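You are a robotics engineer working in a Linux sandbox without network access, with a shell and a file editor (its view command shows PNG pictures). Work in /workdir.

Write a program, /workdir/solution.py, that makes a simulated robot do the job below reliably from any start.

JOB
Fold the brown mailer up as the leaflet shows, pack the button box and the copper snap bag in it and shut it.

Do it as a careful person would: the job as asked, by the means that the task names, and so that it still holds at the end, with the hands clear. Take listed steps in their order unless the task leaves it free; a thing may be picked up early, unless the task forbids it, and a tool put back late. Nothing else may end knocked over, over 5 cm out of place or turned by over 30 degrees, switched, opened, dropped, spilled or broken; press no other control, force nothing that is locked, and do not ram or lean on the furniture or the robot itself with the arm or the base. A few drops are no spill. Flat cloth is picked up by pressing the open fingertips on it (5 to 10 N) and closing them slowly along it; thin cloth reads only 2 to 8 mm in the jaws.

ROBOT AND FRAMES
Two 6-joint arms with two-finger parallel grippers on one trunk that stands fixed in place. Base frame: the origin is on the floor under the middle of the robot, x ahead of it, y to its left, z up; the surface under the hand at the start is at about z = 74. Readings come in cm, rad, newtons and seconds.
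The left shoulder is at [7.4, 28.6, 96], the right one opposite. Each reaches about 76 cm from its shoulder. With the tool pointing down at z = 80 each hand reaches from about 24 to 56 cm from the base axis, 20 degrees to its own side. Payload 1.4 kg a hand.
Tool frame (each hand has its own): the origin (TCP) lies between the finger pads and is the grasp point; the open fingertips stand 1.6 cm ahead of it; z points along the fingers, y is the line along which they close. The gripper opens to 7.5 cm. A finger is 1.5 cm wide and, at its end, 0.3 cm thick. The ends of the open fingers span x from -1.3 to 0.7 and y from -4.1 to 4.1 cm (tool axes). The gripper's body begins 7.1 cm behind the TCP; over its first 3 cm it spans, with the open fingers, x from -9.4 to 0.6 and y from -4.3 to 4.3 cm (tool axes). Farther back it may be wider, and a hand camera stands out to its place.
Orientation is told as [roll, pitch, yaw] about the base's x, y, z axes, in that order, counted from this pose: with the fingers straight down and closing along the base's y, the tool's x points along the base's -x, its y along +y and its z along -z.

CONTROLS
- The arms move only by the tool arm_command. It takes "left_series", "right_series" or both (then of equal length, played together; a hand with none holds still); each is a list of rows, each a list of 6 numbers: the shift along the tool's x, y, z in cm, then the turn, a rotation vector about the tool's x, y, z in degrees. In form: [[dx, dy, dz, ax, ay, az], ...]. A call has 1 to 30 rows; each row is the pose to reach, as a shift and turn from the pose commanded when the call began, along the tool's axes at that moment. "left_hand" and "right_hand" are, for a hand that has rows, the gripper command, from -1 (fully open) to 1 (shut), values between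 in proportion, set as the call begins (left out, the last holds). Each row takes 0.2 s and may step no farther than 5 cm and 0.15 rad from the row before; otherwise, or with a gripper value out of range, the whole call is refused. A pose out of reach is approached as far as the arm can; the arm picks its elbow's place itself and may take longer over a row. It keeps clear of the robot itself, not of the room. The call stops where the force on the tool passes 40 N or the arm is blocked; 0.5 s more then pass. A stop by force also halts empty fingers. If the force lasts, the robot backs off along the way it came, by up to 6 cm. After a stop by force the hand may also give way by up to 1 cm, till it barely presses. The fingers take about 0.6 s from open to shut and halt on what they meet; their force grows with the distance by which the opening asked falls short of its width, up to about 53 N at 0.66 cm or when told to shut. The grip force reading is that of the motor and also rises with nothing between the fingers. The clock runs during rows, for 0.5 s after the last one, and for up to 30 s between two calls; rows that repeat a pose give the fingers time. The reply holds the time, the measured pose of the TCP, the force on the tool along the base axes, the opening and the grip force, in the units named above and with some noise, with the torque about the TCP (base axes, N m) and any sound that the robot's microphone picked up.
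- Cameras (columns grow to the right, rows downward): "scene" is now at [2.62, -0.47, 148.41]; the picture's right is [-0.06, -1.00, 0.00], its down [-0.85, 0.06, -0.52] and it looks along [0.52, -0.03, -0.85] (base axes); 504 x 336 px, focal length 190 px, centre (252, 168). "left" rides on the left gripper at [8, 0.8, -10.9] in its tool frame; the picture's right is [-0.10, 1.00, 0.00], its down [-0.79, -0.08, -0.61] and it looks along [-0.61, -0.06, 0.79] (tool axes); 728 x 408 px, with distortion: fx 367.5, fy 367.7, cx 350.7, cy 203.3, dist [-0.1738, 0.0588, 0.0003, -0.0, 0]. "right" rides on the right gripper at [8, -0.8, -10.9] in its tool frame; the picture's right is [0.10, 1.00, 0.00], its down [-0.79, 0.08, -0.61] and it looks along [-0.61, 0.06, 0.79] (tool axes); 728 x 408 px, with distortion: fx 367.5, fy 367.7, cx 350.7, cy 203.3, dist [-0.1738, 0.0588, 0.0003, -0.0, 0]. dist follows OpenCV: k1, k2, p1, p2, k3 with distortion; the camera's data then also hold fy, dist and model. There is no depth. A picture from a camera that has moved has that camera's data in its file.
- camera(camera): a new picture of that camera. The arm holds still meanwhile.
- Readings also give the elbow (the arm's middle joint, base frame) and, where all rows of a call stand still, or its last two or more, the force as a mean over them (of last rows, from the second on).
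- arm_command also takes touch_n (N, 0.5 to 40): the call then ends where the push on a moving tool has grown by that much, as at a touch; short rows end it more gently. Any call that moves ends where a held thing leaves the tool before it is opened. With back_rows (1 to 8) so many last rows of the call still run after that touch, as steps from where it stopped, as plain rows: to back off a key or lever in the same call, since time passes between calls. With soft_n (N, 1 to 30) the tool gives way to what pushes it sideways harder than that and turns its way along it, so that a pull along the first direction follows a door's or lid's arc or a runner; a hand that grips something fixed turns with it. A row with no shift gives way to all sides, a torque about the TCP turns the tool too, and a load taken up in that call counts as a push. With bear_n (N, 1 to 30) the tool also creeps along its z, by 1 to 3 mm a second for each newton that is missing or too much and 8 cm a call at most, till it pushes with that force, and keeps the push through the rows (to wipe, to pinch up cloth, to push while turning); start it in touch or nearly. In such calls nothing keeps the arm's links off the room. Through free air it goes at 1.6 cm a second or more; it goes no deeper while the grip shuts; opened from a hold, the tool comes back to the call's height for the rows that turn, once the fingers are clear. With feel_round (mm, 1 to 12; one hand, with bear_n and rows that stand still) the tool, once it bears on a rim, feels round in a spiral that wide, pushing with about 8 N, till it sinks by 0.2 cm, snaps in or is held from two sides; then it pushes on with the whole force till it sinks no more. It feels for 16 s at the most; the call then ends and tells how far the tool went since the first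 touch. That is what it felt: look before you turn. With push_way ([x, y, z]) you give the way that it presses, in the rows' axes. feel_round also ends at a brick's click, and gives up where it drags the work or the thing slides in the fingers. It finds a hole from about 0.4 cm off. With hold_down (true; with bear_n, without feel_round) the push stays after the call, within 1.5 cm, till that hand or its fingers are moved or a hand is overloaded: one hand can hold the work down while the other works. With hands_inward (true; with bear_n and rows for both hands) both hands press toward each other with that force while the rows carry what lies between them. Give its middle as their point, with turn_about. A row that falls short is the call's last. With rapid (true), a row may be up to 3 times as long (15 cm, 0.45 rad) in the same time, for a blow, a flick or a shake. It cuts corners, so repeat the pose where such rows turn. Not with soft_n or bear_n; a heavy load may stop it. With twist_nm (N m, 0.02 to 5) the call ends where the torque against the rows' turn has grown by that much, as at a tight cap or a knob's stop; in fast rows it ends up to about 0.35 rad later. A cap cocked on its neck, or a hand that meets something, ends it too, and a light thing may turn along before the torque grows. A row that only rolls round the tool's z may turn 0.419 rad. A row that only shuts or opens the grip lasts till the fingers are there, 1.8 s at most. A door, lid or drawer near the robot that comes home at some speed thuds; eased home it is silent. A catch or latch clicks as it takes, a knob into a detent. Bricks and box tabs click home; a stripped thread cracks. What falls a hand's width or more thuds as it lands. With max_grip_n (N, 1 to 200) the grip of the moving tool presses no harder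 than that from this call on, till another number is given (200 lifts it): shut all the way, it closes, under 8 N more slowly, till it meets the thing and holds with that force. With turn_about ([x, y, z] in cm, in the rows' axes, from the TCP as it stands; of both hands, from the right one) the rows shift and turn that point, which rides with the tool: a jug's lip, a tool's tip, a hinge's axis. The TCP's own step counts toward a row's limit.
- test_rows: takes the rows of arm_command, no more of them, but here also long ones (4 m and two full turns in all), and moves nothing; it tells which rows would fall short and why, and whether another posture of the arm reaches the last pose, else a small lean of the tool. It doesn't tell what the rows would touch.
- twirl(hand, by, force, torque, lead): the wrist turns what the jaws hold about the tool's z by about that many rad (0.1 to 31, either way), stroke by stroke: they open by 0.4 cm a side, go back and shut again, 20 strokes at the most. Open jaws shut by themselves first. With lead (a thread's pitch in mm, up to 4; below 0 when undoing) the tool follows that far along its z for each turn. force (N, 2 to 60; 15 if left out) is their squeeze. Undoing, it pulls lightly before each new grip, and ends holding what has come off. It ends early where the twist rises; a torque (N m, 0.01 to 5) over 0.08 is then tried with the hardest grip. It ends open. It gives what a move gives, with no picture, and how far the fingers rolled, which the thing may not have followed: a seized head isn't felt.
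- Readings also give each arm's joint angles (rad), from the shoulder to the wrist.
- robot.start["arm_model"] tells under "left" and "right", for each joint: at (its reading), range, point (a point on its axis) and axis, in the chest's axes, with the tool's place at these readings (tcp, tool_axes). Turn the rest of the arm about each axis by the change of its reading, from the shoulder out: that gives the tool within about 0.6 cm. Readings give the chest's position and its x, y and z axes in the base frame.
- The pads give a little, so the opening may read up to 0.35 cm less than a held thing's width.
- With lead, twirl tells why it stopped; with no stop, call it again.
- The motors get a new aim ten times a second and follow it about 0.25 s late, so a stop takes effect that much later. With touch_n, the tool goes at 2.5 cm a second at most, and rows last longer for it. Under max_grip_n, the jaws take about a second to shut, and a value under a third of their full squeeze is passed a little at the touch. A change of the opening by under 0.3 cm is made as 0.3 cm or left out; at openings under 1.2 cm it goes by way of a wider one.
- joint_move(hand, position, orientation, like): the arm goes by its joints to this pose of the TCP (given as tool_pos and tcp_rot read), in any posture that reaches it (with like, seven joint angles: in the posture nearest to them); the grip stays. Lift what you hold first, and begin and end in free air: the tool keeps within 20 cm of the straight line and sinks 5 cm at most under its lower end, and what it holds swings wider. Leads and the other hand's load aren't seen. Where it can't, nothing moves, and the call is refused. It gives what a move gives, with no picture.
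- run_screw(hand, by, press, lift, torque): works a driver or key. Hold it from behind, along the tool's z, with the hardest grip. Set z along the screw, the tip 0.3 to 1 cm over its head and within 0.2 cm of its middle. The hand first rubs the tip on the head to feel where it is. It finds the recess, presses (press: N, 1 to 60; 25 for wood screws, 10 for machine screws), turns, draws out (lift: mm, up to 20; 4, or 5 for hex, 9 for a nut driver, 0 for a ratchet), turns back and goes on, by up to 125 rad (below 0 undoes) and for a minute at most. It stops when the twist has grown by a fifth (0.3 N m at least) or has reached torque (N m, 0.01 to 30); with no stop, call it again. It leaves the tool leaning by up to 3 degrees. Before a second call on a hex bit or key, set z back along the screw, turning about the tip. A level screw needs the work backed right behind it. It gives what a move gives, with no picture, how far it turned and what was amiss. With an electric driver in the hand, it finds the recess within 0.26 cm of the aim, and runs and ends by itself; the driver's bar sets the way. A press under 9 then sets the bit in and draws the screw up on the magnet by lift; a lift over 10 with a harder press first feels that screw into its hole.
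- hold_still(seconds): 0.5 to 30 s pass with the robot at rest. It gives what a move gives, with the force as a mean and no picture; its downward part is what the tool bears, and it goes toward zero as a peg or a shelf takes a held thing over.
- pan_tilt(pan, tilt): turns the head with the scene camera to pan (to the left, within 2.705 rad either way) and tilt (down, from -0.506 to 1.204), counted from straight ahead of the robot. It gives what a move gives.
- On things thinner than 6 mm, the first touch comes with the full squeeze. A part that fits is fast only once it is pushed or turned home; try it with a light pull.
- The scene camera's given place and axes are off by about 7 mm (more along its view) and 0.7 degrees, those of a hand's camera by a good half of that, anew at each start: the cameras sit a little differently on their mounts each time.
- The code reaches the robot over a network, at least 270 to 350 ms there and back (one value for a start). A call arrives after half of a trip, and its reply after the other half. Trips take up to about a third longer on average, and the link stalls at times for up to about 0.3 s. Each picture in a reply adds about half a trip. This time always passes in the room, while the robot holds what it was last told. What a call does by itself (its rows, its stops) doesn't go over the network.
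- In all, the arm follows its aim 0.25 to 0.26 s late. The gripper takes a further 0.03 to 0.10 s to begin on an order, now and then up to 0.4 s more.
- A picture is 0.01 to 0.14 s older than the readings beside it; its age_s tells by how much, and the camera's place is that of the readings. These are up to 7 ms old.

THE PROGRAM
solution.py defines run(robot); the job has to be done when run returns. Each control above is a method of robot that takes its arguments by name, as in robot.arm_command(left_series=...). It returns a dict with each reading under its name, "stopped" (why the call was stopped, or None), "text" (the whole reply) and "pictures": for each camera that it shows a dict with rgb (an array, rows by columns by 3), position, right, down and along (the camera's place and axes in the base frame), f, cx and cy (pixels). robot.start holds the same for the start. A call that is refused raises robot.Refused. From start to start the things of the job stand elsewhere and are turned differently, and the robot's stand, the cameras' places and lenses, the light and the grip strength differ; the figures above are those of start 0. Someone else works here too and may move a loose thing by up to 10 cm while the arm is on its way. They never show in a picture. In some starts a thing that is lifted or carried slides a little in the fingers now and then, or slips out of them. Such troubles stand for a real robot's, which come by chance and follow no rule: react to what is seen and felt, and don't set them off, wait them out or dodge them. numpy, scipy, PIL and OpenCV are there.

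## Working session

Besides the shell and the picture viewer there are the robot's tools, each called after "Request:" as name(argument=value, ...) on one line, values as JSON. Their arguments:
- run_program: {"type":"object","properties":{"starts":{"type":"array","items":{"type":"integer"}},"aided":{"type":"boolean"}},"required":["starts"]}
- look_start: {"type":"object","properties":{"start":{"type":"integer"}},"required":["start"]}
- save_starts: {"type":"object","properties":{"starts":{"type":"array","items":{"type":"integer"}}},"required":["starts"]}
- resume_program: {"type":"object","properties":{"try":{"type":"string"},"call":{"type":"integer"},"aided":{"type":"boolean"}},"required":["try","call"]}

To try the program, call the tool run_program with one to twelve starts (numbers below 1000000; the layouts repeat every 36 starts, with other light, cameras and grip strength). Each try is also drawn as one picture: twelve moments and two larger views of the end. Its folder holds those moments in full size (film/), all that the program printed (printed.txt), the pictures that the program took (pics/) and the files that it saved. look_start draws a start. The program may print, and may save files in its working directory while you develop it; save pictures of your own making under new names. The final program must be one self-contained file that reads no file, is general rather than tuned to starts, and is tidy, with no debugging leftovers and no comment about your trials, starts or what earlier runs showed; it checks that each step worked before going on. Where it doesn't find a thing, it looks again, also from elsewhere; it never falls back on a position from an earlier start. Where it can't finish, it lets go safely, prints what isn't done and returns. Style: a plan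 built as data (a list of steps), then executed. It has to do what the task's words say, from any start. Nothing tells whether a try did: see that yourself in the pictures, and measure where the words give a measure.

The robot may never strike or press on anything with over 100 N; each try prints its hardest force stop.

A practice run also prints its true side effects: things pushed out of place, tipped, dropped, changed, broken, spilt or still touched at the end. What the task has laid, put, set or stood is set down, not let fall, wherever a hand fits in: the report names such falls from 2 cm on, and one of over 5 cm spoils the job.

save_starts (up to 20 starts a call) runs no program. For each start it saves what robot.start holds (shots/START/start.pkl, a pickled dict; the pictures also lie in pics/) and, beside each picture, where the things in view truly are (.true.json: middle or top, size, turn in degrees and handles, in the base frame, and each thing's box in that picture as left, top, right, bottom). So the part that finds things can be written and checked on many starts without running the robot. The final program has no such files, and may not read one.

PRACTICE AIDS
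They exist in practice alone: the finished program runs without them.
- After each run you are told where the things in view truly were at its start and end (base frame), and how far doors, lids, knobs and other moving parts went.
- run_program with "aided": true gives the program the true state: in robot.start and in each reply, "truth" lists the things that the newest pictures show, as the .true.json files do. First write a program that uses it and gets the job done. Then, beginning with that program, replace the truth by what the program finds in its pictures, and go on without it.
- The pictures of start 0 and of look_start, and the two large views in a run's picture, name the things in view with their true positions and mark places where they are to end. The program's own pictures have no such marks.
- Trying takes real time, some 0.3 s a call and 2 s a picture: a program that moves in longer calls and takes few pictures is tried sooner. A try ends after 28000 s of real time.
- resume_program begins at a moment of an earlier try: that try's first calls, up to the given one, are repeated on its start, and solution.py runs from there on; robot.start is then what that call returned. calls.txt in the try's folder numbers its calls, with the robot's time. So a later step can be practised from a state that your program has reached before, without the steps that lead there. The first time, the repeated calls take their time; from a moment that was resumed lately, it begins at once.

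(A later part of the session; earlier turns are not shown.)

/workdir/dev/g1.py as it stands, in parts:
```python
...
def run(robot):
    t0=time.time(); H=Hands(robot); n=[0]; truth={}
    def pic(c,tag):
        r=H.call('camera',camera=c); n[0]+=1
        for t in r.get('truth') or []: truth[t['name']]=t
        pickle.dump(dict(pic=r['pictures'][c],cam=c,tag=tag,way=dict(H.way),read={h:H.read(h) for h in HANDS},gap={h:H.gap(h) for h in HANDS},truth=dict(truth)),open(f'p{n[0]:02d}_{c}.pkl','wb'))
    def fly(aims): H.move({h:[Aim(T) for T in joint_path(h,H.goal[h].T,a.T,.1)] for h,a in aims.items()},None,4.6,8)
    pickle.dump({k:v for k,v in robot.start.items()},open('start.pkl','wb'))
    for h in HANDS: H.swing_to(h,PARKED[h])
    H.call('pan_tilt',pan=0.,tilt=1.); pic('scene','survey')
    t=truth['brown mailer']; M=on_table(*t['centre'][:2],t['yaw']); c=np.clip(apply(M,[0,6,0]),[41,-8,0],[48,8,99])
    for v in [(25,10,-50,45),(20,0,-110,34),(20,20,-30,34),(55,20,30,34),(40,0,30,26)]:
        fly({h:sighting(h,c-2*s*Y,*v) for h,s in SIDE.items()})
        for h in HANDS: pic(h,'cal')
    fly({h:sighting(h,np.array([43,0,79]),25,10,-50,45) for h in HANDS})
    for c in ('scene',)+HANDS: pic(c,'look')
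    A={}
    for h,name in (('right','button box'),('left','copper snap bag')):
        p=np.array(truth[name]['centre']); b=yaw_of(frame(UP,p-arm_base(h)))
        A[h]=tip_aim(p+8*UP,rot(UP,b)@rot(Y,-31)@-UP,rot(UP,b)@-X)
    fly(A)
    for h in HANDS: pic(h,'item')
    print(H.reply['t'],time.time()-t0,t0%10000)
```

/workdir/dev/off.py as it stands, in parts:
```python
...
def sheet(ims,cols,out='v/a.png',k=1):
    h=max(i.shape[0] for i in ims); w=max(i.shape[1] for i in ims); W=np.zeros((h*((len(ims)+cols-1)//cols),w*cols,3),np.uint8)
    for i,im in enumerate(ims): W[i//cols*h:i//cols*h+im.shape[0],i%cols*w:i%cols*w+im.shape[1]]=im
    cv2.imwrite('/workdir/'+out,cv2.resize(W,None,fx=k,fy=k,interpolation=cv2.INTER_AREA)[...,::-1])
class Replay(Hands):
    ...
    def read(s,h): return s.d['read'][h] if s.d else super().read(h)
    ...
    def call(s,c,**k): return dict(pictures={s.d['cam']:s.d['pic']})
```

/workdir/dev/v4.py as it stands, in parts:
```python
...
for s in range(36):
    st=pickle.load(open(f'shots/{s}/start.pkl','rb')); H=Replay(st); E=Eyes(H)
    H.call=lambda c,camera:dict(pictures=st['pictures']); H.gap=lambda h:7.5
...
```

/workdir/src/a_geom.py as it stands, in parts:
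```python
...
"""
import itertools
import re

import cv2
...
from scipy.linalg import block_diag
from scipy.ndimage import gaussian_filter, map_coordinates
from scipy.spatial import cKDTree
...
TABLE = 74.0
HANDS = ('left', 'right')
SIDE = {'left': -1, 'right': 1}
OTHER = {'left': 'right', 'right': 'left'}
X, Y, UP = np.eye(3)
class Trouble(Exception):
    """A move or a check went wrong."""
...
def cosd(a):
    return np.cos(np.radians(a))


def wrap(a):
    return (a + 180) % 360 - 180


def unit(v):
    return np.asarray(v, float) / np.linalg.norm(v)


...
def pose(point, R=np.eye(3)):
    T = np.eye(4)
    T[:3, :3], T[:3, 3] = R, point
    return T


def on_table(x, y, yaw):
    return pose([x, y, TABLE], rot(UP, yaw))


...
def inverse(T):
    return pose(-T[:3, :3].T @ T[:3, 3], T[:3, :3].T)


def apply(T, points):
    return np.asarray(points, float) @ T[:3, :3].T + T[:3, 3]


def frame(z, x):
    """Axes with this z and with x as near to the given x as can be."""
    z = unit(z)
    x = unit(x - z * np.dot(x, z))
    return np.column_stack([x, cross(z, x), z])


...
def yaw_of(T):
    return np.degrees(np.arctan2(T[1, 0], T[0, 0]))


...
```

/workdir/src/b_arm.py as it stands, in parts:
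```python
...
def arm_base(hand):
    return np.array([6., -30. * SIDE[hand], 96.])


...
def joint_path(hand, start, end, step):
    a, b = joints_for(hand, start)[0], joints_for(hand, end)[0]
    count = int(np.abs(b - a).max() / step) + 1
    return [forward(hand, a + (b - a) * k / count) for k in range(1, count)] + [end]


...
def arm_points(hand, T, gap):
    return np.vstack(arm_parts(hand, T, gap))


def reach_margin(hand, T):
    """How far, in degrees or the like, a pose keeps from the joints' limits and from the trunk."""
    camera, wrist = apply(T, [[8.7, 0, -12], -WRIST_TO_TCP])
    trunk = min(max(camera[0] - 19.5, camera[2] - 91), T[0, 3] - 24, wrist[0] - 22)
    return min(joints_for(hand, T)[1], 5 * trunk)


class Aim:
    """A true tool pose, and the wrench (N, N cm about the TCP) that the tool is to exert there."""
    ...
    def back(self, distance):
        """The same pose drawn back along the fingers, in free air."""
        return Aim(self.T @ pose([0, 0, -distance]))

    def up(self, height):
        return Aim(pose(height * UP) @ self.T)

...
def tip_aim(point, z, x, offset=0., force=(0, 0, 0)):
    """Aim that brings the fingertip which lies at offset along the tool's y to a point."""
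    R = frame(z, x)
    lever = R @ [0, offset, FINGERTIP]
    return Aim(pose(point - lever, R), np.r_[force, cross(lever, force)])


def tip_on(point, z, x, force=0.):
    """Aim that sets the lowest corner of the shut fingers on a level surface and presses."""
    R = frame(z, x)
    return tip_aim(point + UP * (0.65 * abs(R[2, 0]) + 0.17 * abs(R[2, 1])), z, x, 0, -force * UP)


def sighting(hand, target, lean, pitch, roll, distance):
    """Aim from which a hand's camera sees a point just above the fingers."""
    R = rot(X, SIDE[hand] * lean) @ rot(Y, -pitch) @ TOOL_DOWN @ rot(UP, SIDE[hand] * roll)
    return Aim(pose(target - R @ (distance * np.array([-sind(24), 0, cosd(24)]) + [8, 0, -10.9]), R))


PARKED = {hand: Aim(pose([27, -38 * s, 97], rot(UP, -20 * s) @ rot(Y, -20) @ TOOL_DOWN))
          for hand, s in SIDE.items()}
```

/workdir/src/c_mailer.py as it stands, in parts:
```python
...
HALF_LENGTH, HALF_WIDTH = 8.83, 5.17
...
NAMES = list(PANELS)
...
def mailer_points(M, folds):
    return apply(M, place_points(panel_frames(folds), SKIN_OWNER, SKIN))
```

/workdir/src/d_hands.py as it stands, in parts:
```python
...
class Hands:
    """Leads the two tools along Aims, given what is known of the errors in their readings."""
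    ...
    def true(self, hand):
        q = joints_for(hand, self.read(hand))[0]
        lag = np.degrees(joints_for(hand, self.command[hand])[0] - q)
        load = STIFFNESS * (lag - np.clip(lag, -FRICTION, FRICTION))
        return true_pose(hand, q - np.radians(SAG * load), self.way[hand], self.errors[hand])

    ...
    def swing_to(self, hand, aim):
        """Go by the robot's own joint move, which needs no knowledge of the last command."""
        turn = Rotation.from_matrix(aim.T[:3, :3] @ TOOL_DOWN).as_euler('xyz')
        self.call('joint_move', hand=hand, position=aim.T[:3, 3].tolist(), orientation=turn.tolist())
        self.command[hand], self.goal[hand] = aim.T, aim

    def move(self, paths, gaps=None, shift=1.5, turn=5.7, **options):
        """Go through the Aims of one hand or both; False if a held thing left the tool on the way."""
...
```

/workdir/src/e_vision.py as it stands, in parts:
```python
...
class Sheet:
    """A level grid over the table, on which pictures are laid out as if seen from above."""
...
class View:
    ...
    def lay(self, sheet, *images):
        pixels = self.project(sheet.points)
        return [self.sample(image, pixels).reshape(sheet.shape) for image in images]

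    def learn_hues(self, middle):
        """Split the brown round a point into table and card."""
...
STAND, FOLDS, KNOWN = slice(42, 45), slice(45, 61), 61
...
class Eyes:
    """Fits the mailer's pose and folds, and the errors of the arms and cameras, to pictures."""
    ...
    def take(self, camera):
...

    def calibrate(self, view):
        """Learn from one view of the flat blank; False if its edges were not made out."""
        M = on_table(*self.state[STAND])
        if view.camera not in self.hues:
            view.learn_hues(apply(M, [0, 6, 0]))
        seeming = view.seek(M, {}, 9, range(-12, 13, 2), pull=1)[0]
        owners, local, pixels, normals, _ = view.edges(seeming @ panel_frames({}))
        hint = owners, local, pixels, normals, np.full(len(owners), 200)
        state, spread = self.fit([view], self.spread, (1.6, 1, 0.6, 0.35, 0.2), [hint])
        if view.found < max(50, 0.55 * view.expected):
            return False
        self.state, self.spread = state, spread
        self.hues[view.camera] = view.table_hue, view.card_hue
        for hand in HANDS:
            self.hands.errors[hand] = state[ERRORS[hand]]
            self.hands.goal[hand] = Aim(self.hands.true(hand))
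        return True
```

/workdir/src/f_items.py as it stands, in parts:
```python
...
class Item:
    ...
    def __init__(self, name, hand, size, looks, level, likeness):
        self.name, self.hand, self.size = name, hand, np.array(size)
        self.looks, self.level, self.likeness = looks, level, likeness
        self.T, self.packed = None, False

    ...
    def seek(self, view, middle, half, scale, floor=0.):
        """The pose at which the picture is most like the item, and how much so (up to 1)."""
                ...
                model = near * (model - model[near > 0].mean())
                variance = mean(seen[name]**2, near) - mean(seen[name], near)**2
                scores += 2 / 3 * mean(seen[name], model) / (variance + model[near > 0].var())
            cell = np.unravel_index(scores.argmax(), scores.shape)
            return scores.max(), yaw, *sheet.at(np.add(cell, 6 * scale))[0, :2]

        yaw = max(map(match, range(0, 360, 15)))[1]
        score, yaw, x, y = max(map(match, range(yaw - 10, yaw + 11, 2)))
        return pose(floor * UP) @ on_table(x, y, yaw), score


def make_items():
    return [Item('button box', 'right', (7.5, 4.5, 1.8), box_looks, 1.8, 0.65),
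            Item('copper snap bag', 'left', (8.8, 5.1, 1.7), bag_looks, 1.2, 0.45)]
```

```bash
cd /workdir; sed -i 's/box_looks, 1.8, 0.65/box_looks, 1.8, 0.66/; s/bag_looks, 1.2, 0.45/bag_looks, 1.2, 0.5/' src/f_items.py
cat > src/g_job.py <<'E'


# ------------------------------------------------------------------------------ looking and moving

LOOKOUT = {hand: sighting(hand, np.array([43, 0, 79]), 25, 10, -50, 45) for hand in HANDS}
CALIBRATION_VIEWS = [(25, 10, -50, 45), (20, 0, -110, 34), (20, 20, -30, 34), (55, 20, 30, 34), (40, 0, 30, 26)]
BLANK_MIDDLE = np.array([0, 6, 0])


class Room:
    """The table: its near edge, how far it is clear ahead, and where other things stand on it."""

    def __init__(self, view, own_points):
        self.sheet = sheet = Sheet([50, 0], np.array([35, 75]), 1)
        x, y, _ = sheet.points.T.reshape(3, *sheet.shape)
        hue, free = view.lay(sheet, gaussian_filter(view.hue, 1), view.free)
        own = (cKDTree(own_points[:, :2]).query(sheet.points[:, :2])[0] < 3).reshape(sheet.shape)
        known = (free > 0.5) & ~own
        wood = known & (np.abs(hue - view.table_hue) < 0.15)
        share = lambda part, axis: (wood & part).sum(axis) / ((known & part).sum(axis) + 1)
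        self.edge = x[np.argmax(share(np.abs(y) < 40, 1) > 0.6), 0] + 1
        ends = y[0, share((x > self.edge) & (x < self.edge + 35), 0) > 0.5]
        table = (x > self.edge) & (y > ends.min(initial=0)) & (y < ends.max(initial=0))
        clutter = table & known & ~wood
        self.far = x[((clutter & (np.abs(y) < 25)).sum(1) > 8) & (x[:, 0] > self.edge + 25), 0].min(initial=85)
        self.space = distance_transform_edt(np.pad(table & (wood | own), 1))[1:-1, 1:-1]
        self.obstacles = np.vstack([sheet.points[clutter.ravel()] + h * UP for h in range(1, 14, 3)])

    def margin(self, points):
        """How far points keep from the table's edges and from other things."""
        return map_coordinates(self.space, (points[:, :2] - self.sheet.corner).T, order=1)


class Job:
    """What is known of the mailer, the things and the room, and ways to move among them."""

    def __init__(self, robot):
        self.hands = Hands(robot)
        self.eyes = Eyes(self.hands)
        self.items, self.room, self.sideways, self.load = make_items(), None, None, None

    @property
    def M(self):
        return on_table(*self.eyes.state[STAND])

    @property
    def folds(self):
        return dict(zip(NAMES[1:], self.eyes.state[FOLDS]))

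    def obstacles(self, without=None):
        things = [item.points(item.T) for item in self.items if item.T is not None and item is not without]
        return np.vstack([mailer_points(self.M, self.folds), self.room.obstacles, *things])

    def route(self, hand, aim, gap, others):
        """The simplest way through the air that keeps clear of everything, else the clearest."""
        start, tree = self.hands.goal[hand], cKDTree(others)
        load = self.load.points(self.load.in_hand) if self.load and self.load.hand == hand else np.zeros((0, 3))

        def clearance(T):
            points = np.vstack([arm_points(hand, T, gap), apply(T, load)])
            return min(tree.query(points, distance_upper_bound=4)[0].min(), points[:, 2].min() - TABLE,
                       reach_margin(hand, T) + 3)

        ends = [(end.T[:3, 3], clearance(end.T)) for end in (start, aim)]
        wanted = lambda T: min(3, *(there + 0.25 * np.linalg.norm(T[:3, 3] - at) for at, there in ends)) - 0.4
        best = -np.inf, None
        for vias in ([], [aim.up(8)], [start.up(8)], [start.up(8), aim.up(8)], [start.back(8), aim.back(8)],
                     [start.up(16), aim.up(16)], [LOOKOUT[hand]], [start.up(8), LOOKOUT[hand], aim.up(8)]):
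            if all(reach_margin(hand, via.T) > 0 for via in vias):
                stops = [start, *vias, aim]
                path = [T for a, b in zip(stops, stops[1:]) for T in joint_path(hand, a.T, b.T, 0.09)]
                slack = min(clearance(T) - wanted(T) for T in path)
                best = max(best, (slack, path), key=lambda option: option[0])
                if slack > 0:
                    break
        return [Aim(T) for T in best[1]]

    def fly(self, aims, gaps=None):
        """Go through free air to Aims in the base frame."""
        paths = {}
        for hand, aim in aims.items():
            other = OTHER[hand]
            others = [self.obstacles(self.load), arm_points(other, aims.get(other, self.hands.goal[other]).T, 4)]
            paths[hand] = self.route(hand, aim, (gaps or {}).get(hand, self.hands.gap(hand)), np.vstack(others))
        return self.hands.move(paths, gaps, 4.6, 8)

    def to(self, hand, aim, gap):
        """Fly to an Aim in the mailer's frame."""
        self.fly({hand: self.M @ aim}, {hand: gap})

    def both(self, paths, gaps=None, **options):
        """Go through Aims in the mailer's frame, to their end even if the card leaves the fingers."""
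        paths = {hand: [self.M @ aim for aim in path] for hand, path in paths.items()}
        if not self.hands.move(paths, gaps, **options):
            self.hands.move({hand: path[-1:] for hand, path in paths.items()}, gaps, **options)

    def do(self, hand, path, gap=None, **options):
        self.both({hand: path}, None if gap is None else {hand: gap}, **options)

    def let_go(self):
        """Set down what is carried, ease the fingers and draw both hands back."""
        hands = self.hands
        for hand in HANDS:
            here = Aim(hands.true(hand))
            if self.load and self.load.hand == hand:
                here = here.up(min(0, TABLE + 2 - here.T[2, 3]))
                self.load.T, self.load = None, None
            gap = {hand: min(7.5, hands.gap(hand) + 1.5)}
            for path, gaps in (([here], None), ([here] * 3, gap), ([here.back(4), here.back(6).up(4)], None)):
                if here.T[2, 3] < TABLE + 24:
                    with contextlib.suppress(Trouble):
                        hands.move({hand: path}, gaps, max_grip_n=200 if gaps else 30)

    def survey(self):
        """Find the blank, the things and the free table, and learn the errors of the arms and cameras."""
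        for hand in HANDS:
            self.hands.swing_to(hand, PARKED[hand])
        self.hands.call('pan_tilt', pan=0., tilt=1.)
        view = self.eyes.take('scene')
        self.eyes.find_blank(view)
        for item in self.items:
            item.find(view)
        own = [item.points(item.T) for item in self.items if item.T is not None]
        self.room = Room(view, np.vstack([mailer_points(self.M, {}), *own]))
        middle = np.clip(apply(self.M, BLANK_MIDDLE), [41, -8, 0], [48, 8, TABLE])
        for sight in CALIBRATION_VIEWS:
            self.fly({hand: sighting(hand, middle - 2 * SIDE[hand] * Y, *sight) for hand in HANDS})
            for hand in HANDS:
                self.eyes.calibrate(self.eyes.take(hand))

    def look(self, changes):
        """See where the mailer is now, and how far these folds have gone; changes: name -> range."""
        self.fly(LOOKOUT, dict.fromkeys(HANDS, 0))
        self.eyes.track([self.eyes.take(camera) for camera in ('scene', *HANDS)], changes)

    def find(self, item):
        """Look for a thing with the head, the arms out of its way in turn, and then with the hands."""
        for aims, cameras in ((PARKED, ['scene']), (LOOKOUT, ['scene', *HANDS])):
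            self.fly(aims)
            if any(item.find(self.eyes.take(camera)) for camera in cameras):
                return
        raise Trouble(f'the {item.name} is not to be seen')
E
python3 - <<'E'
import re
p='/workdir/src/a_geom.py'; s=open(p).read()
s=s.replace("import itertools\nimport re\n","import contextlib\nimport itertools\nimport re\nfrom collections import namedtuple\n").replace("from scipy.ndimage import gaussian_filter, map_coordinates","from scipy.ndimage import distance_transform_edt, gaussian_filter, map_coordinates")
open(p,'w').write(s)
p='/workdir/src/f_items.py'; s=open(p).read()
s=s.replace("self.T, self.packed = None, False","self.T, self.in_hand, self.packed = None, None, False")
s=s.replace('''        return pose(floor * UP) @ on_table(x, y, yaw), score
''','''        return pose(floor * UP) @ on_table(x, y, yaw), score

    def find(self, view):
        T, score = self.seek(view, [48, 0], [30, 62], 2)
        self.T = T if score > self.likeness else None
        return self.T is not None
''')
open(p,'w').write(s)
p='/workdir/src/e_vision.py'; s=open(p).read()
s=s.replace('''    def calibrate(self, view):''','''    def find_blank(self, view):
        """Begin with the flat blank, wherever it lies in the head's view."""
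        view.learn_hues([45, 0])
        M, share = view.seek(on_table(45, 0, 0), {}, 30, range(0, 360, 6))
        if share < 0.5:
            raise Trouble('the blank is not to be seen')
        self.state[STAND] = *M[:2, 3], yaw_of(M)
        self.spread[STAND, STAND], self.spread[FOLDS, FOLDS] = np.diag([9, 9, 36]), 0.01 * np.eye(len(NAMES) - 1)
        self.calibrate(view)

    def calibrate(self, view):''')
open(p,'w').write(s)
E
cat dev/u5.py | head -30
```

```text
exec(open('/workdir/dev/off.py').read())
for s in sys.argv[1:]:
    run=f'runs/075_start{s}'; H=Replay(pickle.load(open(run+'/start.pkl','rb'))); E=Eyes(H); ims=[]; E.spread[FOLDS,FOLDS]*=.01
    for f in sorted(glob.glob(run+'/p*.pkl')):
        d=H.load(f); t0=time.time(); v=E.take(d['cam'])
        if d['tag']=='item': continue
        if d['tag']=='survey':
            v.learn_hues([45,0]); M,sc=v.seek(on_table(45,0,0),{},30,range(0,360,6)); E.state[STAND]=*M[:2,3],yaw_of(M); E.spread[STAND,STAND]=np.diag([9,9,36.]); t=d['truth']['brown mailer']; print(s,E.state[STAND],round(sc,2),t['centre'],t['yaw'])
        C0=v.C; ok=E.calibrate(v); D=untwist(inverse(C0)@v.C)
        print(f[-13:-4],ok,v.found,v.expected,'%.2f %.2f'%(v.table_hue,v.card_hue),D,E.state[STAND],'%.1f'%(time.time()-t0)); ims.append(overlay(v,d['pic']['rgb'],state_frames(E.state),.2))
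    print(E.state[:18],E.state[18:36],E.state[36:42],sep='\n'); pickle.dump(E.state,open(f'/tmp/cal{s}.pk','wb'))
sheet(ims[:12],3,k=.8)
```

```bash
cd /workdir; python3 - <<'E'
p='/workdir/src/b_arm.py'; s=open(p).read()
s=s.replace('''def tip_on(point, z, x, force=0.):
    """Aim that sets the lowest corner of the shut fingers on a level surface and presses."""
    R = frame(z, x)
    return tip_aim(point + UP * (0.65 * abs(R[2, 0]) + 0.17 * abs(R[2, 1])), z, x, 0, -force * UP)''','''def tip_on(point, z, x, force=(0, 0, 0)):
    """Aim that sets the lowest corner of the shut fingers on a level surface."""
    R = frame(z, x)
    return tip_aim(point + UP * (0.65 * abs(R[2, 0]) + 0.17 * abs(R[2, 1])), z, x, 0, force)''')
open(p,'w').write(s)
E
cat > src/h_place.py <<'E'


# ------------------------------------------------------------------------------ placing the mailer

FACING = on_table(43.5, 0, -90)     # the front wall towards the robot, for all but the first folds
NOTCH, SHOULDER = np.array([(10, 11.65, 0), (12.3, 12.3, 0)]), np.array([(7.9, 21.45, 0), (9.5, 22.6, 0)])
WAIST = np.array([(13.85, -5.95, 0), (15.3, -7.4, 0)])     # a hollow corner, and where to come down by it
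CAGES = [(a * [s, 1, 1], b * [-s, 1, 1]) for s in (1, -1)
         for a, b in ((NOTCH, NOTCH), (WAIST, SHOULDER), (SHOULDER, WAIST), (WAIST, WAIST * [1, -1, 1]),
                      (WAIST * [1, -1, 1], WAIST))]


def sideways(job):
    """The pose in which the front wall lies before one hand and the lid before the other."""
    x = min(max(job.room.edge + 12, 38), job.room.far - 24.5)
    return on_table(x, 0, 0 if abs(yaw_of(job.M)) < 90 else 180) @ pose(-BLANK_MIDDLE)


def lies_at(job, goal, shift, turn):
    off = inverse(goal) @ job.M
    return np.linalg.norm(off[:2, 3]) < shift and abs(yaw_of(off)) < turn


def glide(start, goal, pivot, count=16):
    """Poses on the table from one to another, along which the pivot goes straight."""
    a, b, turn = apply(start, pivot), apply(goal, pivot), wrap(yaw_of(goal) - yaw_of(start))
    return [on_table(*(a + (b - a) * k)[:2], yaw_of(start) + turn * k) @ pose(-pivot) for k in np.linspace(0, 1, count)]


def post(hand, point, force=(0, 0, 0)):
    """Aim that stands the shut fingers on the table, leaning outwards as far as the reach asks."""
    out = (point - arm_base(hand))[:2]
    x, y = unit(out) * np.interp(np.linalg.norm(out), [30, 45, 65], [-0.1, 0.2, 1])
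    return tip_on(point, [x, SIDE[hand] * np.clip(SIDE[hand] * y, 0.3, 0.7), -1], -SIDE[hand] * Y, force)


def cage_holds(job, cage, M):
    """Whether both hands can stand in these corners of the blank, on the table and clear of each other."""
    for points in np.swapaxes([apply(M, corner) for corner in cage], 0, 1):
        aims = {hand: post(hand, point) for hand, point in zip(HANDS, points)}
        if job.room.margin(points).min() < 1.5 or min(reach_margin(hand, aims[hand].T) for hand in HANDS) < 4:
            return False
    left, right = (arm_points(hand, aims[hand].T, 0) for hand in HANDS)
    return cKDTree(left).query(right)[0].min() > 5


def plan_drag(job):
    """The pair of corners by which the blank gets farthest towards its place, and its poses on the way."""
    goal = sideways(job)
    shifted = pose(apply(goal, BLANK_MIDDLE) - apply(job.M, BLANK_MIDDLE)) @ job.M
    for end in (goal, shifted, pose(8 * X) @ job.M, pose(-8 * X) @ job.M):
        poses = glide(job.M, end, BLANK_MIDDLE)
        cage, way = max(((cage, list(itertools.takewhile(lambda M: cage_holds(job, cage, M), poses)))
                         for cage in CAGES), key=lambda option: len(option[1]))
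        if len(way) > 4:
            return cage, way
    raise Trouble('the blank cannot be reached from two sides')


def drag_blank(job):
    """Stand two fingertips in hollow corners of the flat blank and slide it between them."""
    cage, way = plan_drag(job)

    def posts(M, which, height=0., down=0., squeeze=0.):
        points = [apply(M, corner[which]) + height * UP for corner in cage]
        return [post(hand, a, squeeze * unit(b - a) - down * UP) for hand, a, b in zip(HANDS, points, points[::-1])]

    def go(*stops, **options):
        job.hands.move(dict(zip(HANDS, zip(*stops))), **options)

    job.fly(dict(zip(HANDS, posts(way[0], 1, 4))), dict.fromkeys(HANDS, 0))
    go(posts(way[0], 1, 0.5), posts(way[0], 1, 0, 1.5), posts(way[0], 0, 0, 1.5, 0.5), posts(way[0], 0, 0, 1.5, 2.5), shift=0.8)
    go(*(posts(M, 0, 0, 1.5, 2.5) for M in way[1:]))
    job.eyes.state[STAND] = *way[-1][:2, 3], yaw_of(way[-1])
    go(posts(way[-1], 0, 0, 0.5), posts(way[-1], 1, 0.5), posts(way[-1], 1, 5))


def turn_box(job, goal):
    """Slide the box by its standing front wall, as far towards a pose as one grip goes."""
    poses, options = glide(job.M, goal, 0 * UP), []
    for hand, camera_side, u in itertools.product(HANDS, (1, -1), (-4, 4)):
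        grip = tip_aim([u, -HALF_WIDTH - 3.5 * cosd(job.folds['front']), 3.6], -UP, camera_side * X)
        margins = list(itertools.takewhile(lambda margin: margin > 6, (reach_margin(hand, M @ grip.T) for M in poses)))
        options.append((len(margins), min(margins, default=0), hand, grip))
    count, _, hand, grip = max(options, key=lambda option: option[:2])
    if count < 3:
        raise Trouble('the front wall is out of reach')
    job.to(hand, grip.up(6), 3)
    job.do(hand, [grip])
    job.do(hand, [grip] * 3, 0, max_grip_n=200)
    job.do(hand, [inverse(job.M) @ M @ grip.up(0.2) for M in poses[:count]])
    job.eyes.state[STAND] = *poses[count - 1][:2, 3], yaw_of(poses[count - 1])
    job.do(hand, [grip])
    job.do(hand, [grip] * 2, 3)
    job.do(hand, [grip.up(7)], shift=2.5)


def lay_sideways(job):
    if job.folds['front'] > 60:
        turn_box(job, sideways(job))
    else:
        drag_blank(job)
E
cat > dev/v5.py <<'E'
exec(open('/workdir/dev/off.py').read())
import json
def mkjob(s):
    st=pickle.load(open(f'shots/{s}/start.pkl','rb')); H=Replay(st); J=Job.__new__(Job); J.hands=H; J.eyes=E=Eyes(H); J.items=make_items(); J.load=None
    H.call=lambda c,camera:dict(pictures=st['pictures']); H.gap=lambda h:7.5
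    T={t['name']:t for f in sorted(glob.glob(f'shots/{s}/pics/*.true.json')) for t in json.load(open(f))['things']}
    v=E.take('scene'); v.learn_hues([45,0]); t=T['brown mailer']; E.state[STAND]=*t['centre'][:2],t['yaw']
    for it in J.items: t=T[it.name]; it.T=on_table(*t['centre'][:2],t['yaw']+90*('bag' in it.name))
    J.room=Room(v,np.vstack([mailer_points(J.M,{})]+[it.points(it.T) for it in J.items])); J.truth=T; return J
if __name__=='__main__':
  for s in map(int,sys.argv[1:] or range(36)):
    J=mkjob(s); out=f'{s:2d} edge {J.room.edge:.0f} far {J.room.far:.0f} {J.eyes.state[STAND]}'
    for k in range(4):
        if lies_at(J,sideways(J),3,10): break
        t0=time.time()
        try: cage,way=plan_drag(J)
        except Trouble as e: out+=' '+str(e); break
        J.eyes.state[STAND]=*way[-1][:2,3],yaw_of(way[-1]); out+=f' -> cage {[c is cage for c in CAGES].index(True)} n={len(way)} {J.eyes.state[STAND].round()}'
    print(out)
  print(time.time()-t0)
E
python3 dev/v5.py
```

```text
 0 edge 33 far 79 [50.9 -8.9 96. ] -> cage 3 n=5 [ 50.  -4. 118.] -> cage 1 n=11 [ 56.  -4. 118.] -> cage 0 n=7 [ 52.   1. 143.] -> cage 1 n=6 [ 50.   3. 155.]
 1 edge 21 far 65 [39.9  0.4 77. ] -> cage 4 n=14 [39. -6. 10.] -> cage 2 n=16 [39. -6. 10.] -> cage 2 n=16 [39. -6. 10.] -> cage 2 n=16 [39. -6. 10.]
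 2 edge 21 far 64 [ 30.3   5.5 -63. ] -> cage 5 n=9 [ 34.  -1. -29.] -> cage 5 n=16 [ 35.  -5. -29.] -> cage 5 n=16 [ 35.  -5. -29.] -> cage 5 n=16 [ 35.  -5. -29.]
 3 edge 21 far 64 [ 30.9   4.5 -61. ] -> cage 5 n=9 [ 34.  -2. -28.] -> cage 5 n=12 [ 35.  -4. -28.] -> cage 5 n=16 [ 43.  -4. -28.] -> cage 5 n=9 [ 39.  -5. -28.]
 4 edge 22 far 65 [  39.3   11.1 -168. ] -> cage 8 n=5 [  39.   10. -171.] -> cage 8 n=16 [  47.   10. -171.] -> cage 8 n=12 [  40.    7. -178.]
 5 edge 24 far 69 [ 34.9  -5.5 -85. ] -> cage 9 n=11 [ 36.  -7. -28.] -> cage 7 n=16 [38. -6.  0.]
 6 edge 25 far 70 [43.7 -6.8 68. ] -> cage 3 n=5 [43. -7. 50.] -> cage 4 n=11 [40. -7. 17.] -> cage 4 n=16 [40. -6. 17.] -> cage 4 n=16 [40. -6. 17.]
 7 edge 24 far 79 [ 39.3   2.5 -97. ] -> cage 5 n=10 [  38.    6. -147.] -> cage 6 n=6 [  38.    6. -158.] -> cage 6 n=16 [  36.    6. -158.] -> cage 6 n=11 [  37.    6. -173.]
 8 edge 34 far 83 [46.7  6.2 44. ] -> cage 2 n=15 [54.  6. 44.] -> cage 3 n=10 [52. -0. 44.] -> cage 3 n=8 [56. -0. 44.] -> cage 0 n=6 [52. -2. 29.]
 9 edge 23 far 65 [  39.7   -0.1 -117. ] -> cage 6 n=16 [  38.    6. -180.]
10 edge 29 far 75 [ 42.9  -7.3 -62. ] -> cage 9 n=10 [ 41.  -7. -25.] -> cage 9 n=16 [ 49.  -7. -25.] -> cage 9 n=10 [ 44.  -7. -10.] -> cage 9 n=16 [ 52.  -7. -10.]
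11 edge 25 far 70 [40.2  5.  47. ] -> cage 2 n=10 [39. -2. 19.] -> cage 2 n=8 [39. -4. 19.] the blank cannot be reached from two sides
12 edge 23 far 68 [ 46.1  -0.3 101. ] -> cage 0 n=15 [ 39.   6. 175.]
13 edge 20 far 65 [  32.1  -20.  -135. ] -> cage 6 n=16 [  38.    6. -180.]
14 edge 30 far 74 [ 46.1  -5.  -36. ] -> cage 9 n=8 [ 44.  -6. -19.] -> cage 9 n=16 [ 52.  -6. -19.] -> cage 9 n=10 [46. -6. -8.] -> cage 9 n=16 [54. -6. -8.]
15 edge 30 far 75 [  44.5   -4.6 -127. ] -> cage 5 n=9 [  43.    2. -155.] -> cage 5 n=6 [  42.    3. -155.] -> cage 6 n=16 [ 42.   6. 180.]
16 edge 20 far 62 [47.3 -5.1 88. ] -> cage 4 n=14 [39. -7. 12.] -> cage 7 n=16 [38. -6. -0.]
17 edge 24 far 72 [46.8 -6.1 -4. ] -> cage 9 n=11 [41. -6. -1.]
18 edge 23 far 68 [ 39.7   2.  -77. ] -> cage 9 n=13 [ 38.  -5. -15.] -> cage 7 n=16 [38. -6.  0.]
19 edge 20 far 61 [ 40.4  11.5 138. ] -> cage 1 n=11 [ 38.   8. 166.] -> cage 1 n=16 [ 38.   6. 166.] -> cage 1 n=16 [ 38.   6. 166.] -> cage 1 n=16 [ 38.   6. 166.]
20 edge 29 far 70 [  39.9   10.8 -115. ] -> cage 6 n=16 [  41.    6. -180.]
21 edge 23 far 68 [  36.     1.3 -105. ] -> cage 8 n=12 [  37.    6. -160.] -> cage 6 n=16 [  38.    6. -180.]
22 edge 29 far 76 [ 48.   -5.4 -93. ] -> cage 5 n=11 [  42.    3. -151.] -> cage 6 n=11 [  41.    5. -170.]
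23 edge 21 far 63 [ 31.2  -7.1 -95. ] -> cage 5 n=11 [  35.    3. -152.] -> cage 6 n=16 [ 38.   6. 180.]
24 edge 34 far 78 [ 45.8  -5.1 -87. ] -> cage 7 n=16 [46. -6.  0.]
25 edge 23 far 71 [39.8 -0.8 59. ] -> cage 2 n=13 [39. -5. 12.] -> cage 2 n=16 [39. -6. 12.] -> cage 7 n=16 [38. -6. -0.]
26 edge 24 far 70 [45.5 -2.4 14. ] -> cage 7 n=16 [38. -6.  0.]
27 edge 29 far 73 [ 43.6   0.2 132. ] -> cage 1 n=9 [ 42.   4. 158.] -> cage 1 n=16 [ 43.   6. 158.] -> cage 1 n=16 [ 43.   6. 158.] -> cage 1 n=16 [ 43.   6. 158.]
28 edge 29 far 75 [ 44.7 -17.5 -40. ] -> cage 7 n=16 [41. -6.  0.]
29 edge 27 far 73 [ 42.9  -0.9 -78. ] -> cage 7 n=16 [39. -6.  0.]
30 edge 22 far 74 [  47.1    2.7 -118. ] -> cage 6 n=16 [  38.    6. -180.]
31 edge 23 far 72 [46.1 10.5 17. ] -> cage 7 n=16 [38. -6.  0.]
32 edge 26 far 69 [  44.7    4.7 -149. ] -> cage 6 n=16 [  38.    6. -180.]
33 edge 22 far 69 [ 31.8  10.5 -69. ] -> cage 7 n=16 [38. -6.  0.]
34 edge 33 far 80 [ 52.7 -17.3  65. ] -> cage 2 n=12 [ 47. -10.  17.] -> cage 2 n=13 [47. -7. 17.] -> cage 2 n=16 [55. -7. 17.] -> cage 7 n=16 [45. -6. -0.]
35 edge 29 far 75 [  41.7   -5.8 -109. ] -> cage 6 n=16 [  41.    6. -180.]
0.10285162925720215
```

```bash
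cd /workdir; cat > dev/v6.py <<'E'
__name__='x'; exec(open('/workdir/dev/v5.py').read())
def opened(J):
    r=J.room; x,y,_=r.sheet.points.T.reshape(3,*r.sheet.shape); r.far=min(r.far,r.edge+43)
    r.space=distance_transform_edt((x>r.edge)&((x<r.far)|(abs(y)>28))&(abs(y)<43))
def why(J,cage,M):
    pts=[apply(M,c[0]) for c in cage]; A={h:post(h,p) for h,p in zip(HANDS,pts)}; l,r=(arm_points(h,A[h].T,0) for h in HANDS)
    return np.array(pts)[:,:2].ravel().round(),J.room.margin(np.array([apply(M,c[1]) for c in cage])),[round(reach_margin(h,A[h].T)) for h in HANDS],round(cKDTree(l).query(r)[0].min(),1),round(min(l[60:,2].min(),r[60:,2].min())-74,1)
for s in map(int,sys.argv[1:] or range(36)):
    J=mkjob(s); opened(J); out=f'{s:2d} edge {J.room.edge:.0f} {J.eyes.state[STAND].round()}'
    for k in range(3):
        if lies_at(J,sideways(J),3,10): break
        try: cage,way=plan_drag(J)
        except Trouble as e: out+=' '+str(e); break
        J.eyes.state[STAND]=*way[-1][:2,3],yaw_of(way[-1]); out+=f' -> c{[c is cage for c in CAGES].index(True)} n={len(way)} {J.eyes.state[STAND].round()}'
        if len(way)<16 and len(sys.argv)>1: out+=str(why(J,cage,way[-1]))
    print(out)
E
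python3 dev/v6.py | awk 'gsub(/->/,"->")>1'; python3 dev/v6.py 1 2 0
```

```text
 0 edge 33 [51. -9. 96.] -> c3 n=12 [ 47.   3. 158.] -> c1 n=16 [ 47.   6. 158.] -> c1 n=16 [ 47.   6. 158.]
 1 edge 21 [40.  0. 77.] -> c4 n=14 [39. -6. 10.] -> c7 n=16 [38. -6.  0.]
 6 edge 25 [44. -7. 68.] -> c4 n=12 [40. -7. 18.] -> c2 n=16 [40. -6. 18.] -> c2 n=16 [40. -6. 18.]
 8 edge 34 [47.  6. 44.] -> c2 n=7 [47.  1. 26.] -> c2 n=16 [49. -5. 26.] -> c2 n=5 [48. -6. 19.]
11 edge 25 [40.  5. 47.] -> c2 n=10 [39. -2. 19.] -> c2 n=16 [40. -6. 19.] -> c2 n=16 [40. -6. 19.]
13 edge 20 [  32.  -20. -135.] -> c5 n=9 [  35.   -6. -159.] -> c6 n=16 [  38.    6. -180.]
16 edge 20 [47. -5. 88.] -> c2 n=14 [39. -7. 12.] -> c7 n=16 [38. -6. -0.]
19 edge 20 [ 40.  12. 138.] -> c1 n=11 [ 38.   8. 166.] -> c1 n=16 [ 38.   6. 166.] -> c1 n=16 [ 38.   6. 166.]
25 edge 23 [40. -1. 59.] -> c2 n=13 [39. -5. 12.] -> c2 n=16 [39. -6. 12.] -> c7 n=16 [38. -6. -0.]
27 edge 29 [ 44.   0. 132.] -> c1 n=9 [ 42.   4. 158.] -> c1 n=16 [ 43.   6. 158.] -> c1 n=16 [ 43.   6. 158.]
34 edge 33 [ 53. -17.  65.] -> c2 n=12 [ 47. -10.  17.] -> c2 n=13 [47. -7. 17.] -> c2 n=16 [55. -7. 17.]
 1 edge 21 [40.  0. 77.] -> c4 n=14 [39. -6. 10.](array([ 51.,   3.,  26., -14.]), array([11.72,  3.81]), [60, 10], np.float64(10.9), np.float64(-0.1)) -> c7 n=16 [38. -6.  0.]
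 2 edge 21 [ 30.   6. -63.] -> c7 n=16 [38. -6.  0.]
 0 edge 33 [51. -9. 96.] -> c3 n=12 [ 47.   3. 158.](array([37., 14., 58., -8.]), array([ 2.94, 17.41]), [55, 51], np.float64(11.0), np.float64(-0.0)) -> c1 n=16 [ 47.   6. 158.] -> c1 n=16 [ 47.   6. 158.]
```

```bash
cd /workdir; python3 - <<'E'
p='/workdir/src/h_place.py'; s=open(p).read()
a=s.index('NOTCH, SHOULDER'); b=s.index('def sideways')
s=s[:a]+'''NOTCH, SHOULDER, FRONT_WAIST, BACK_WAIST, THUMB_CUT = np.array([     # hollow corners; where to come down
    [(10, 11.65, 0), (12.3, 12.3, 0)], [(7.9, 21.45, 0), (9.5, 22.6, 0)], [(13.85, -5.95, 0), (15.3, -7.4, 0)],
    [(13.85, 5.95, 0), (15.3, 7.4, 0)], [(0, -10.8, 0), (0, -13, 0)]])
CAGES = [(a * [s, 1, 1], b * [-s, 1, 1])[::order] for s in (1, -1) for order in (1, -1)
         for a, b in ((FRONT_WAIST, SHOULDER), (FRONT_WAIST, BACK_WAIST), (THUMB_CUT, SHOULDER), (NOTCH, NOTCH))]


'''+s[b:]
a=s.index('def plan_drag'); b=s.index('def drag_blank')
s=s[:a]+'''def plan_drag(job):
    """The pair of corners by which the blank gets farthest towards its place, and its poses on the way."""
    goal = sideways(job)
    shifted = pose(apply(goal, BLANK_MIDDLE) + 4 * X - apply(job.M, BLANK_MIDDLE)) @ job.M
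    for end in (goal, shifted):
        poses = glide(job.M, end, BLANK_MIDDLE)
        cage, way = max(((cage, list(itertools.takewhile(lambda M: cage_holds(job, cage, M), poses)))
                         for cage in CAGES), key=lambda option: len(option[1]))
        if len(way) > 3:
            return cage, way
    raise Trouble('the blank cannot be reached from two sides')


'''+s[b:]
open(p,'w').write(s)
E
python3 dev/v6.py | cut -c1-120 | sed 's/ \+/ /g'
```

```text
 0 edge 33 [51. -9. 96.] -> c1 n=12 [ 47. 3. 158.] -> c2 n=16 [ 45. 6. 180.]
 1 edge 21 [40. 0. 77.] -> c13 n=14 [39. -6. 10.] -> c4 n=16 [38. -6. 0.]
 2 edge 21 [ 30. 6. -63.] -> c4 n=16 [38. -6. 0.]
 3 edge 21 [ 31. 4. -61.] -> c4 n=16 [38. -6. 0.]
 4 edge 22 [ 39. 11. -168.] -> c2 n=16 [ 38. 6. -180.]
 5 edge 24 [ 35. -6. -85.] -> c4 n=16 [38. -6. 0.]
 6 edge 25 [44. -7. 68.] -> c13 n=12 [40. -7. 18.] -> c14 n=16 [38. -6. -0.]
 7 edge 24 [ 39. 2. -97.] -> c8 n=16 [ 38. 6. -180.]
 8 edge 34 [47. 6. 44.] -> c14 n=16 [46. -6. 0.]
 9 edge 23 [ 40. -0. -117.] -> c8 n=16 [ 38. 6. -180.]
10 edge 29 [ 43. -7. -62.] -> c4 n=16 [41. -6. 0.]
11 edge 25 [40. 5. 47.] -> c14 n=16 [38. -6. 0.]
12 edge 23 [ 46. -0. 101.] -> c2 n=16 [ 38. 6. 180.]
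13 edge 20 [ 32. -20. -135.] -> c7 n=9 [ 35. -6. -159.] -> c2 n=16 [ 38. 6. -180.]
14 edge 30 [ 46. -5. -36.] -> c4 n=16 [42. -6. 0.]
15 edge 30 [ 44. -5. -127.] -> c2 n=16 [ 42. 6. -180.]
16 edge 20 [47. -5. 88.] -> c14 n=16 [38. -6. 0.]
17 edge 24 [47. -6. -4.] -> c4 n=16 [38. -6. 0.]
18 edge 23 [ 40. 2. -77.] -> c4 n=16 [38. -6. 0.]
19 edge 20 [ 40. 12. 138.] -> c2 n=16 [ 36. 6. 180.]
20 edge 29 [ 40. 11. -115.] -> c8 n=16 [ 41. 6. -180.]
21 edge 23 [ 36. 1. -105.] -> c8 n=16 [ 38. 6. -180.]
22 edge 29 [ 48. -5. -93.] -> c8 n=16 [ 41. 6. -180.]
23 edge 21 [ 31. -7. -95.] -> c8 n=16 [ 38. 6. -180.]
24 edge 34 [ 46. -5. -87.] -> c4 n=16 [46. -6. 0.]
25 edge 23 [40. -1. 59.] -> c14 n=16 [38. -6. 0.]
26 edge 24 [46. -2. 14.] -> c4 n=16 [38. -6. 0.]
27 edge 29 [ 44. 0. 132.] -> c2 n=16 [ 41. 6. 180.]
28 edge 29 [ 45. -18. -40.] -> c4 n=16 [41. -6. 0.]
29 edge 27 [ 43. -1. -78.] -> c4 n=16 [39. -6. 0.]
30 edge 22 [ 47. 3. -118.] -> c8 n=16 [ 38. 6. -180.]
31 edge 23 [46. 10. 17.] -> c4 n=16 [38. -6. 0.]
32 edge 26 [ 45. 5. -149.] -> c2 n=16 [ 38. 6. -180.]
33 edge 22 [ 32. 10. -69.] -> c4 n=16 [38. -6. 0.]
34 edge 33 [ 53. -17. 65.] -> c14 n=16 [45. -6. 0.]
35 edge 29 [ 42. -6. -109.] -> c8 n=16 [ 41. 6. -180.]
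```

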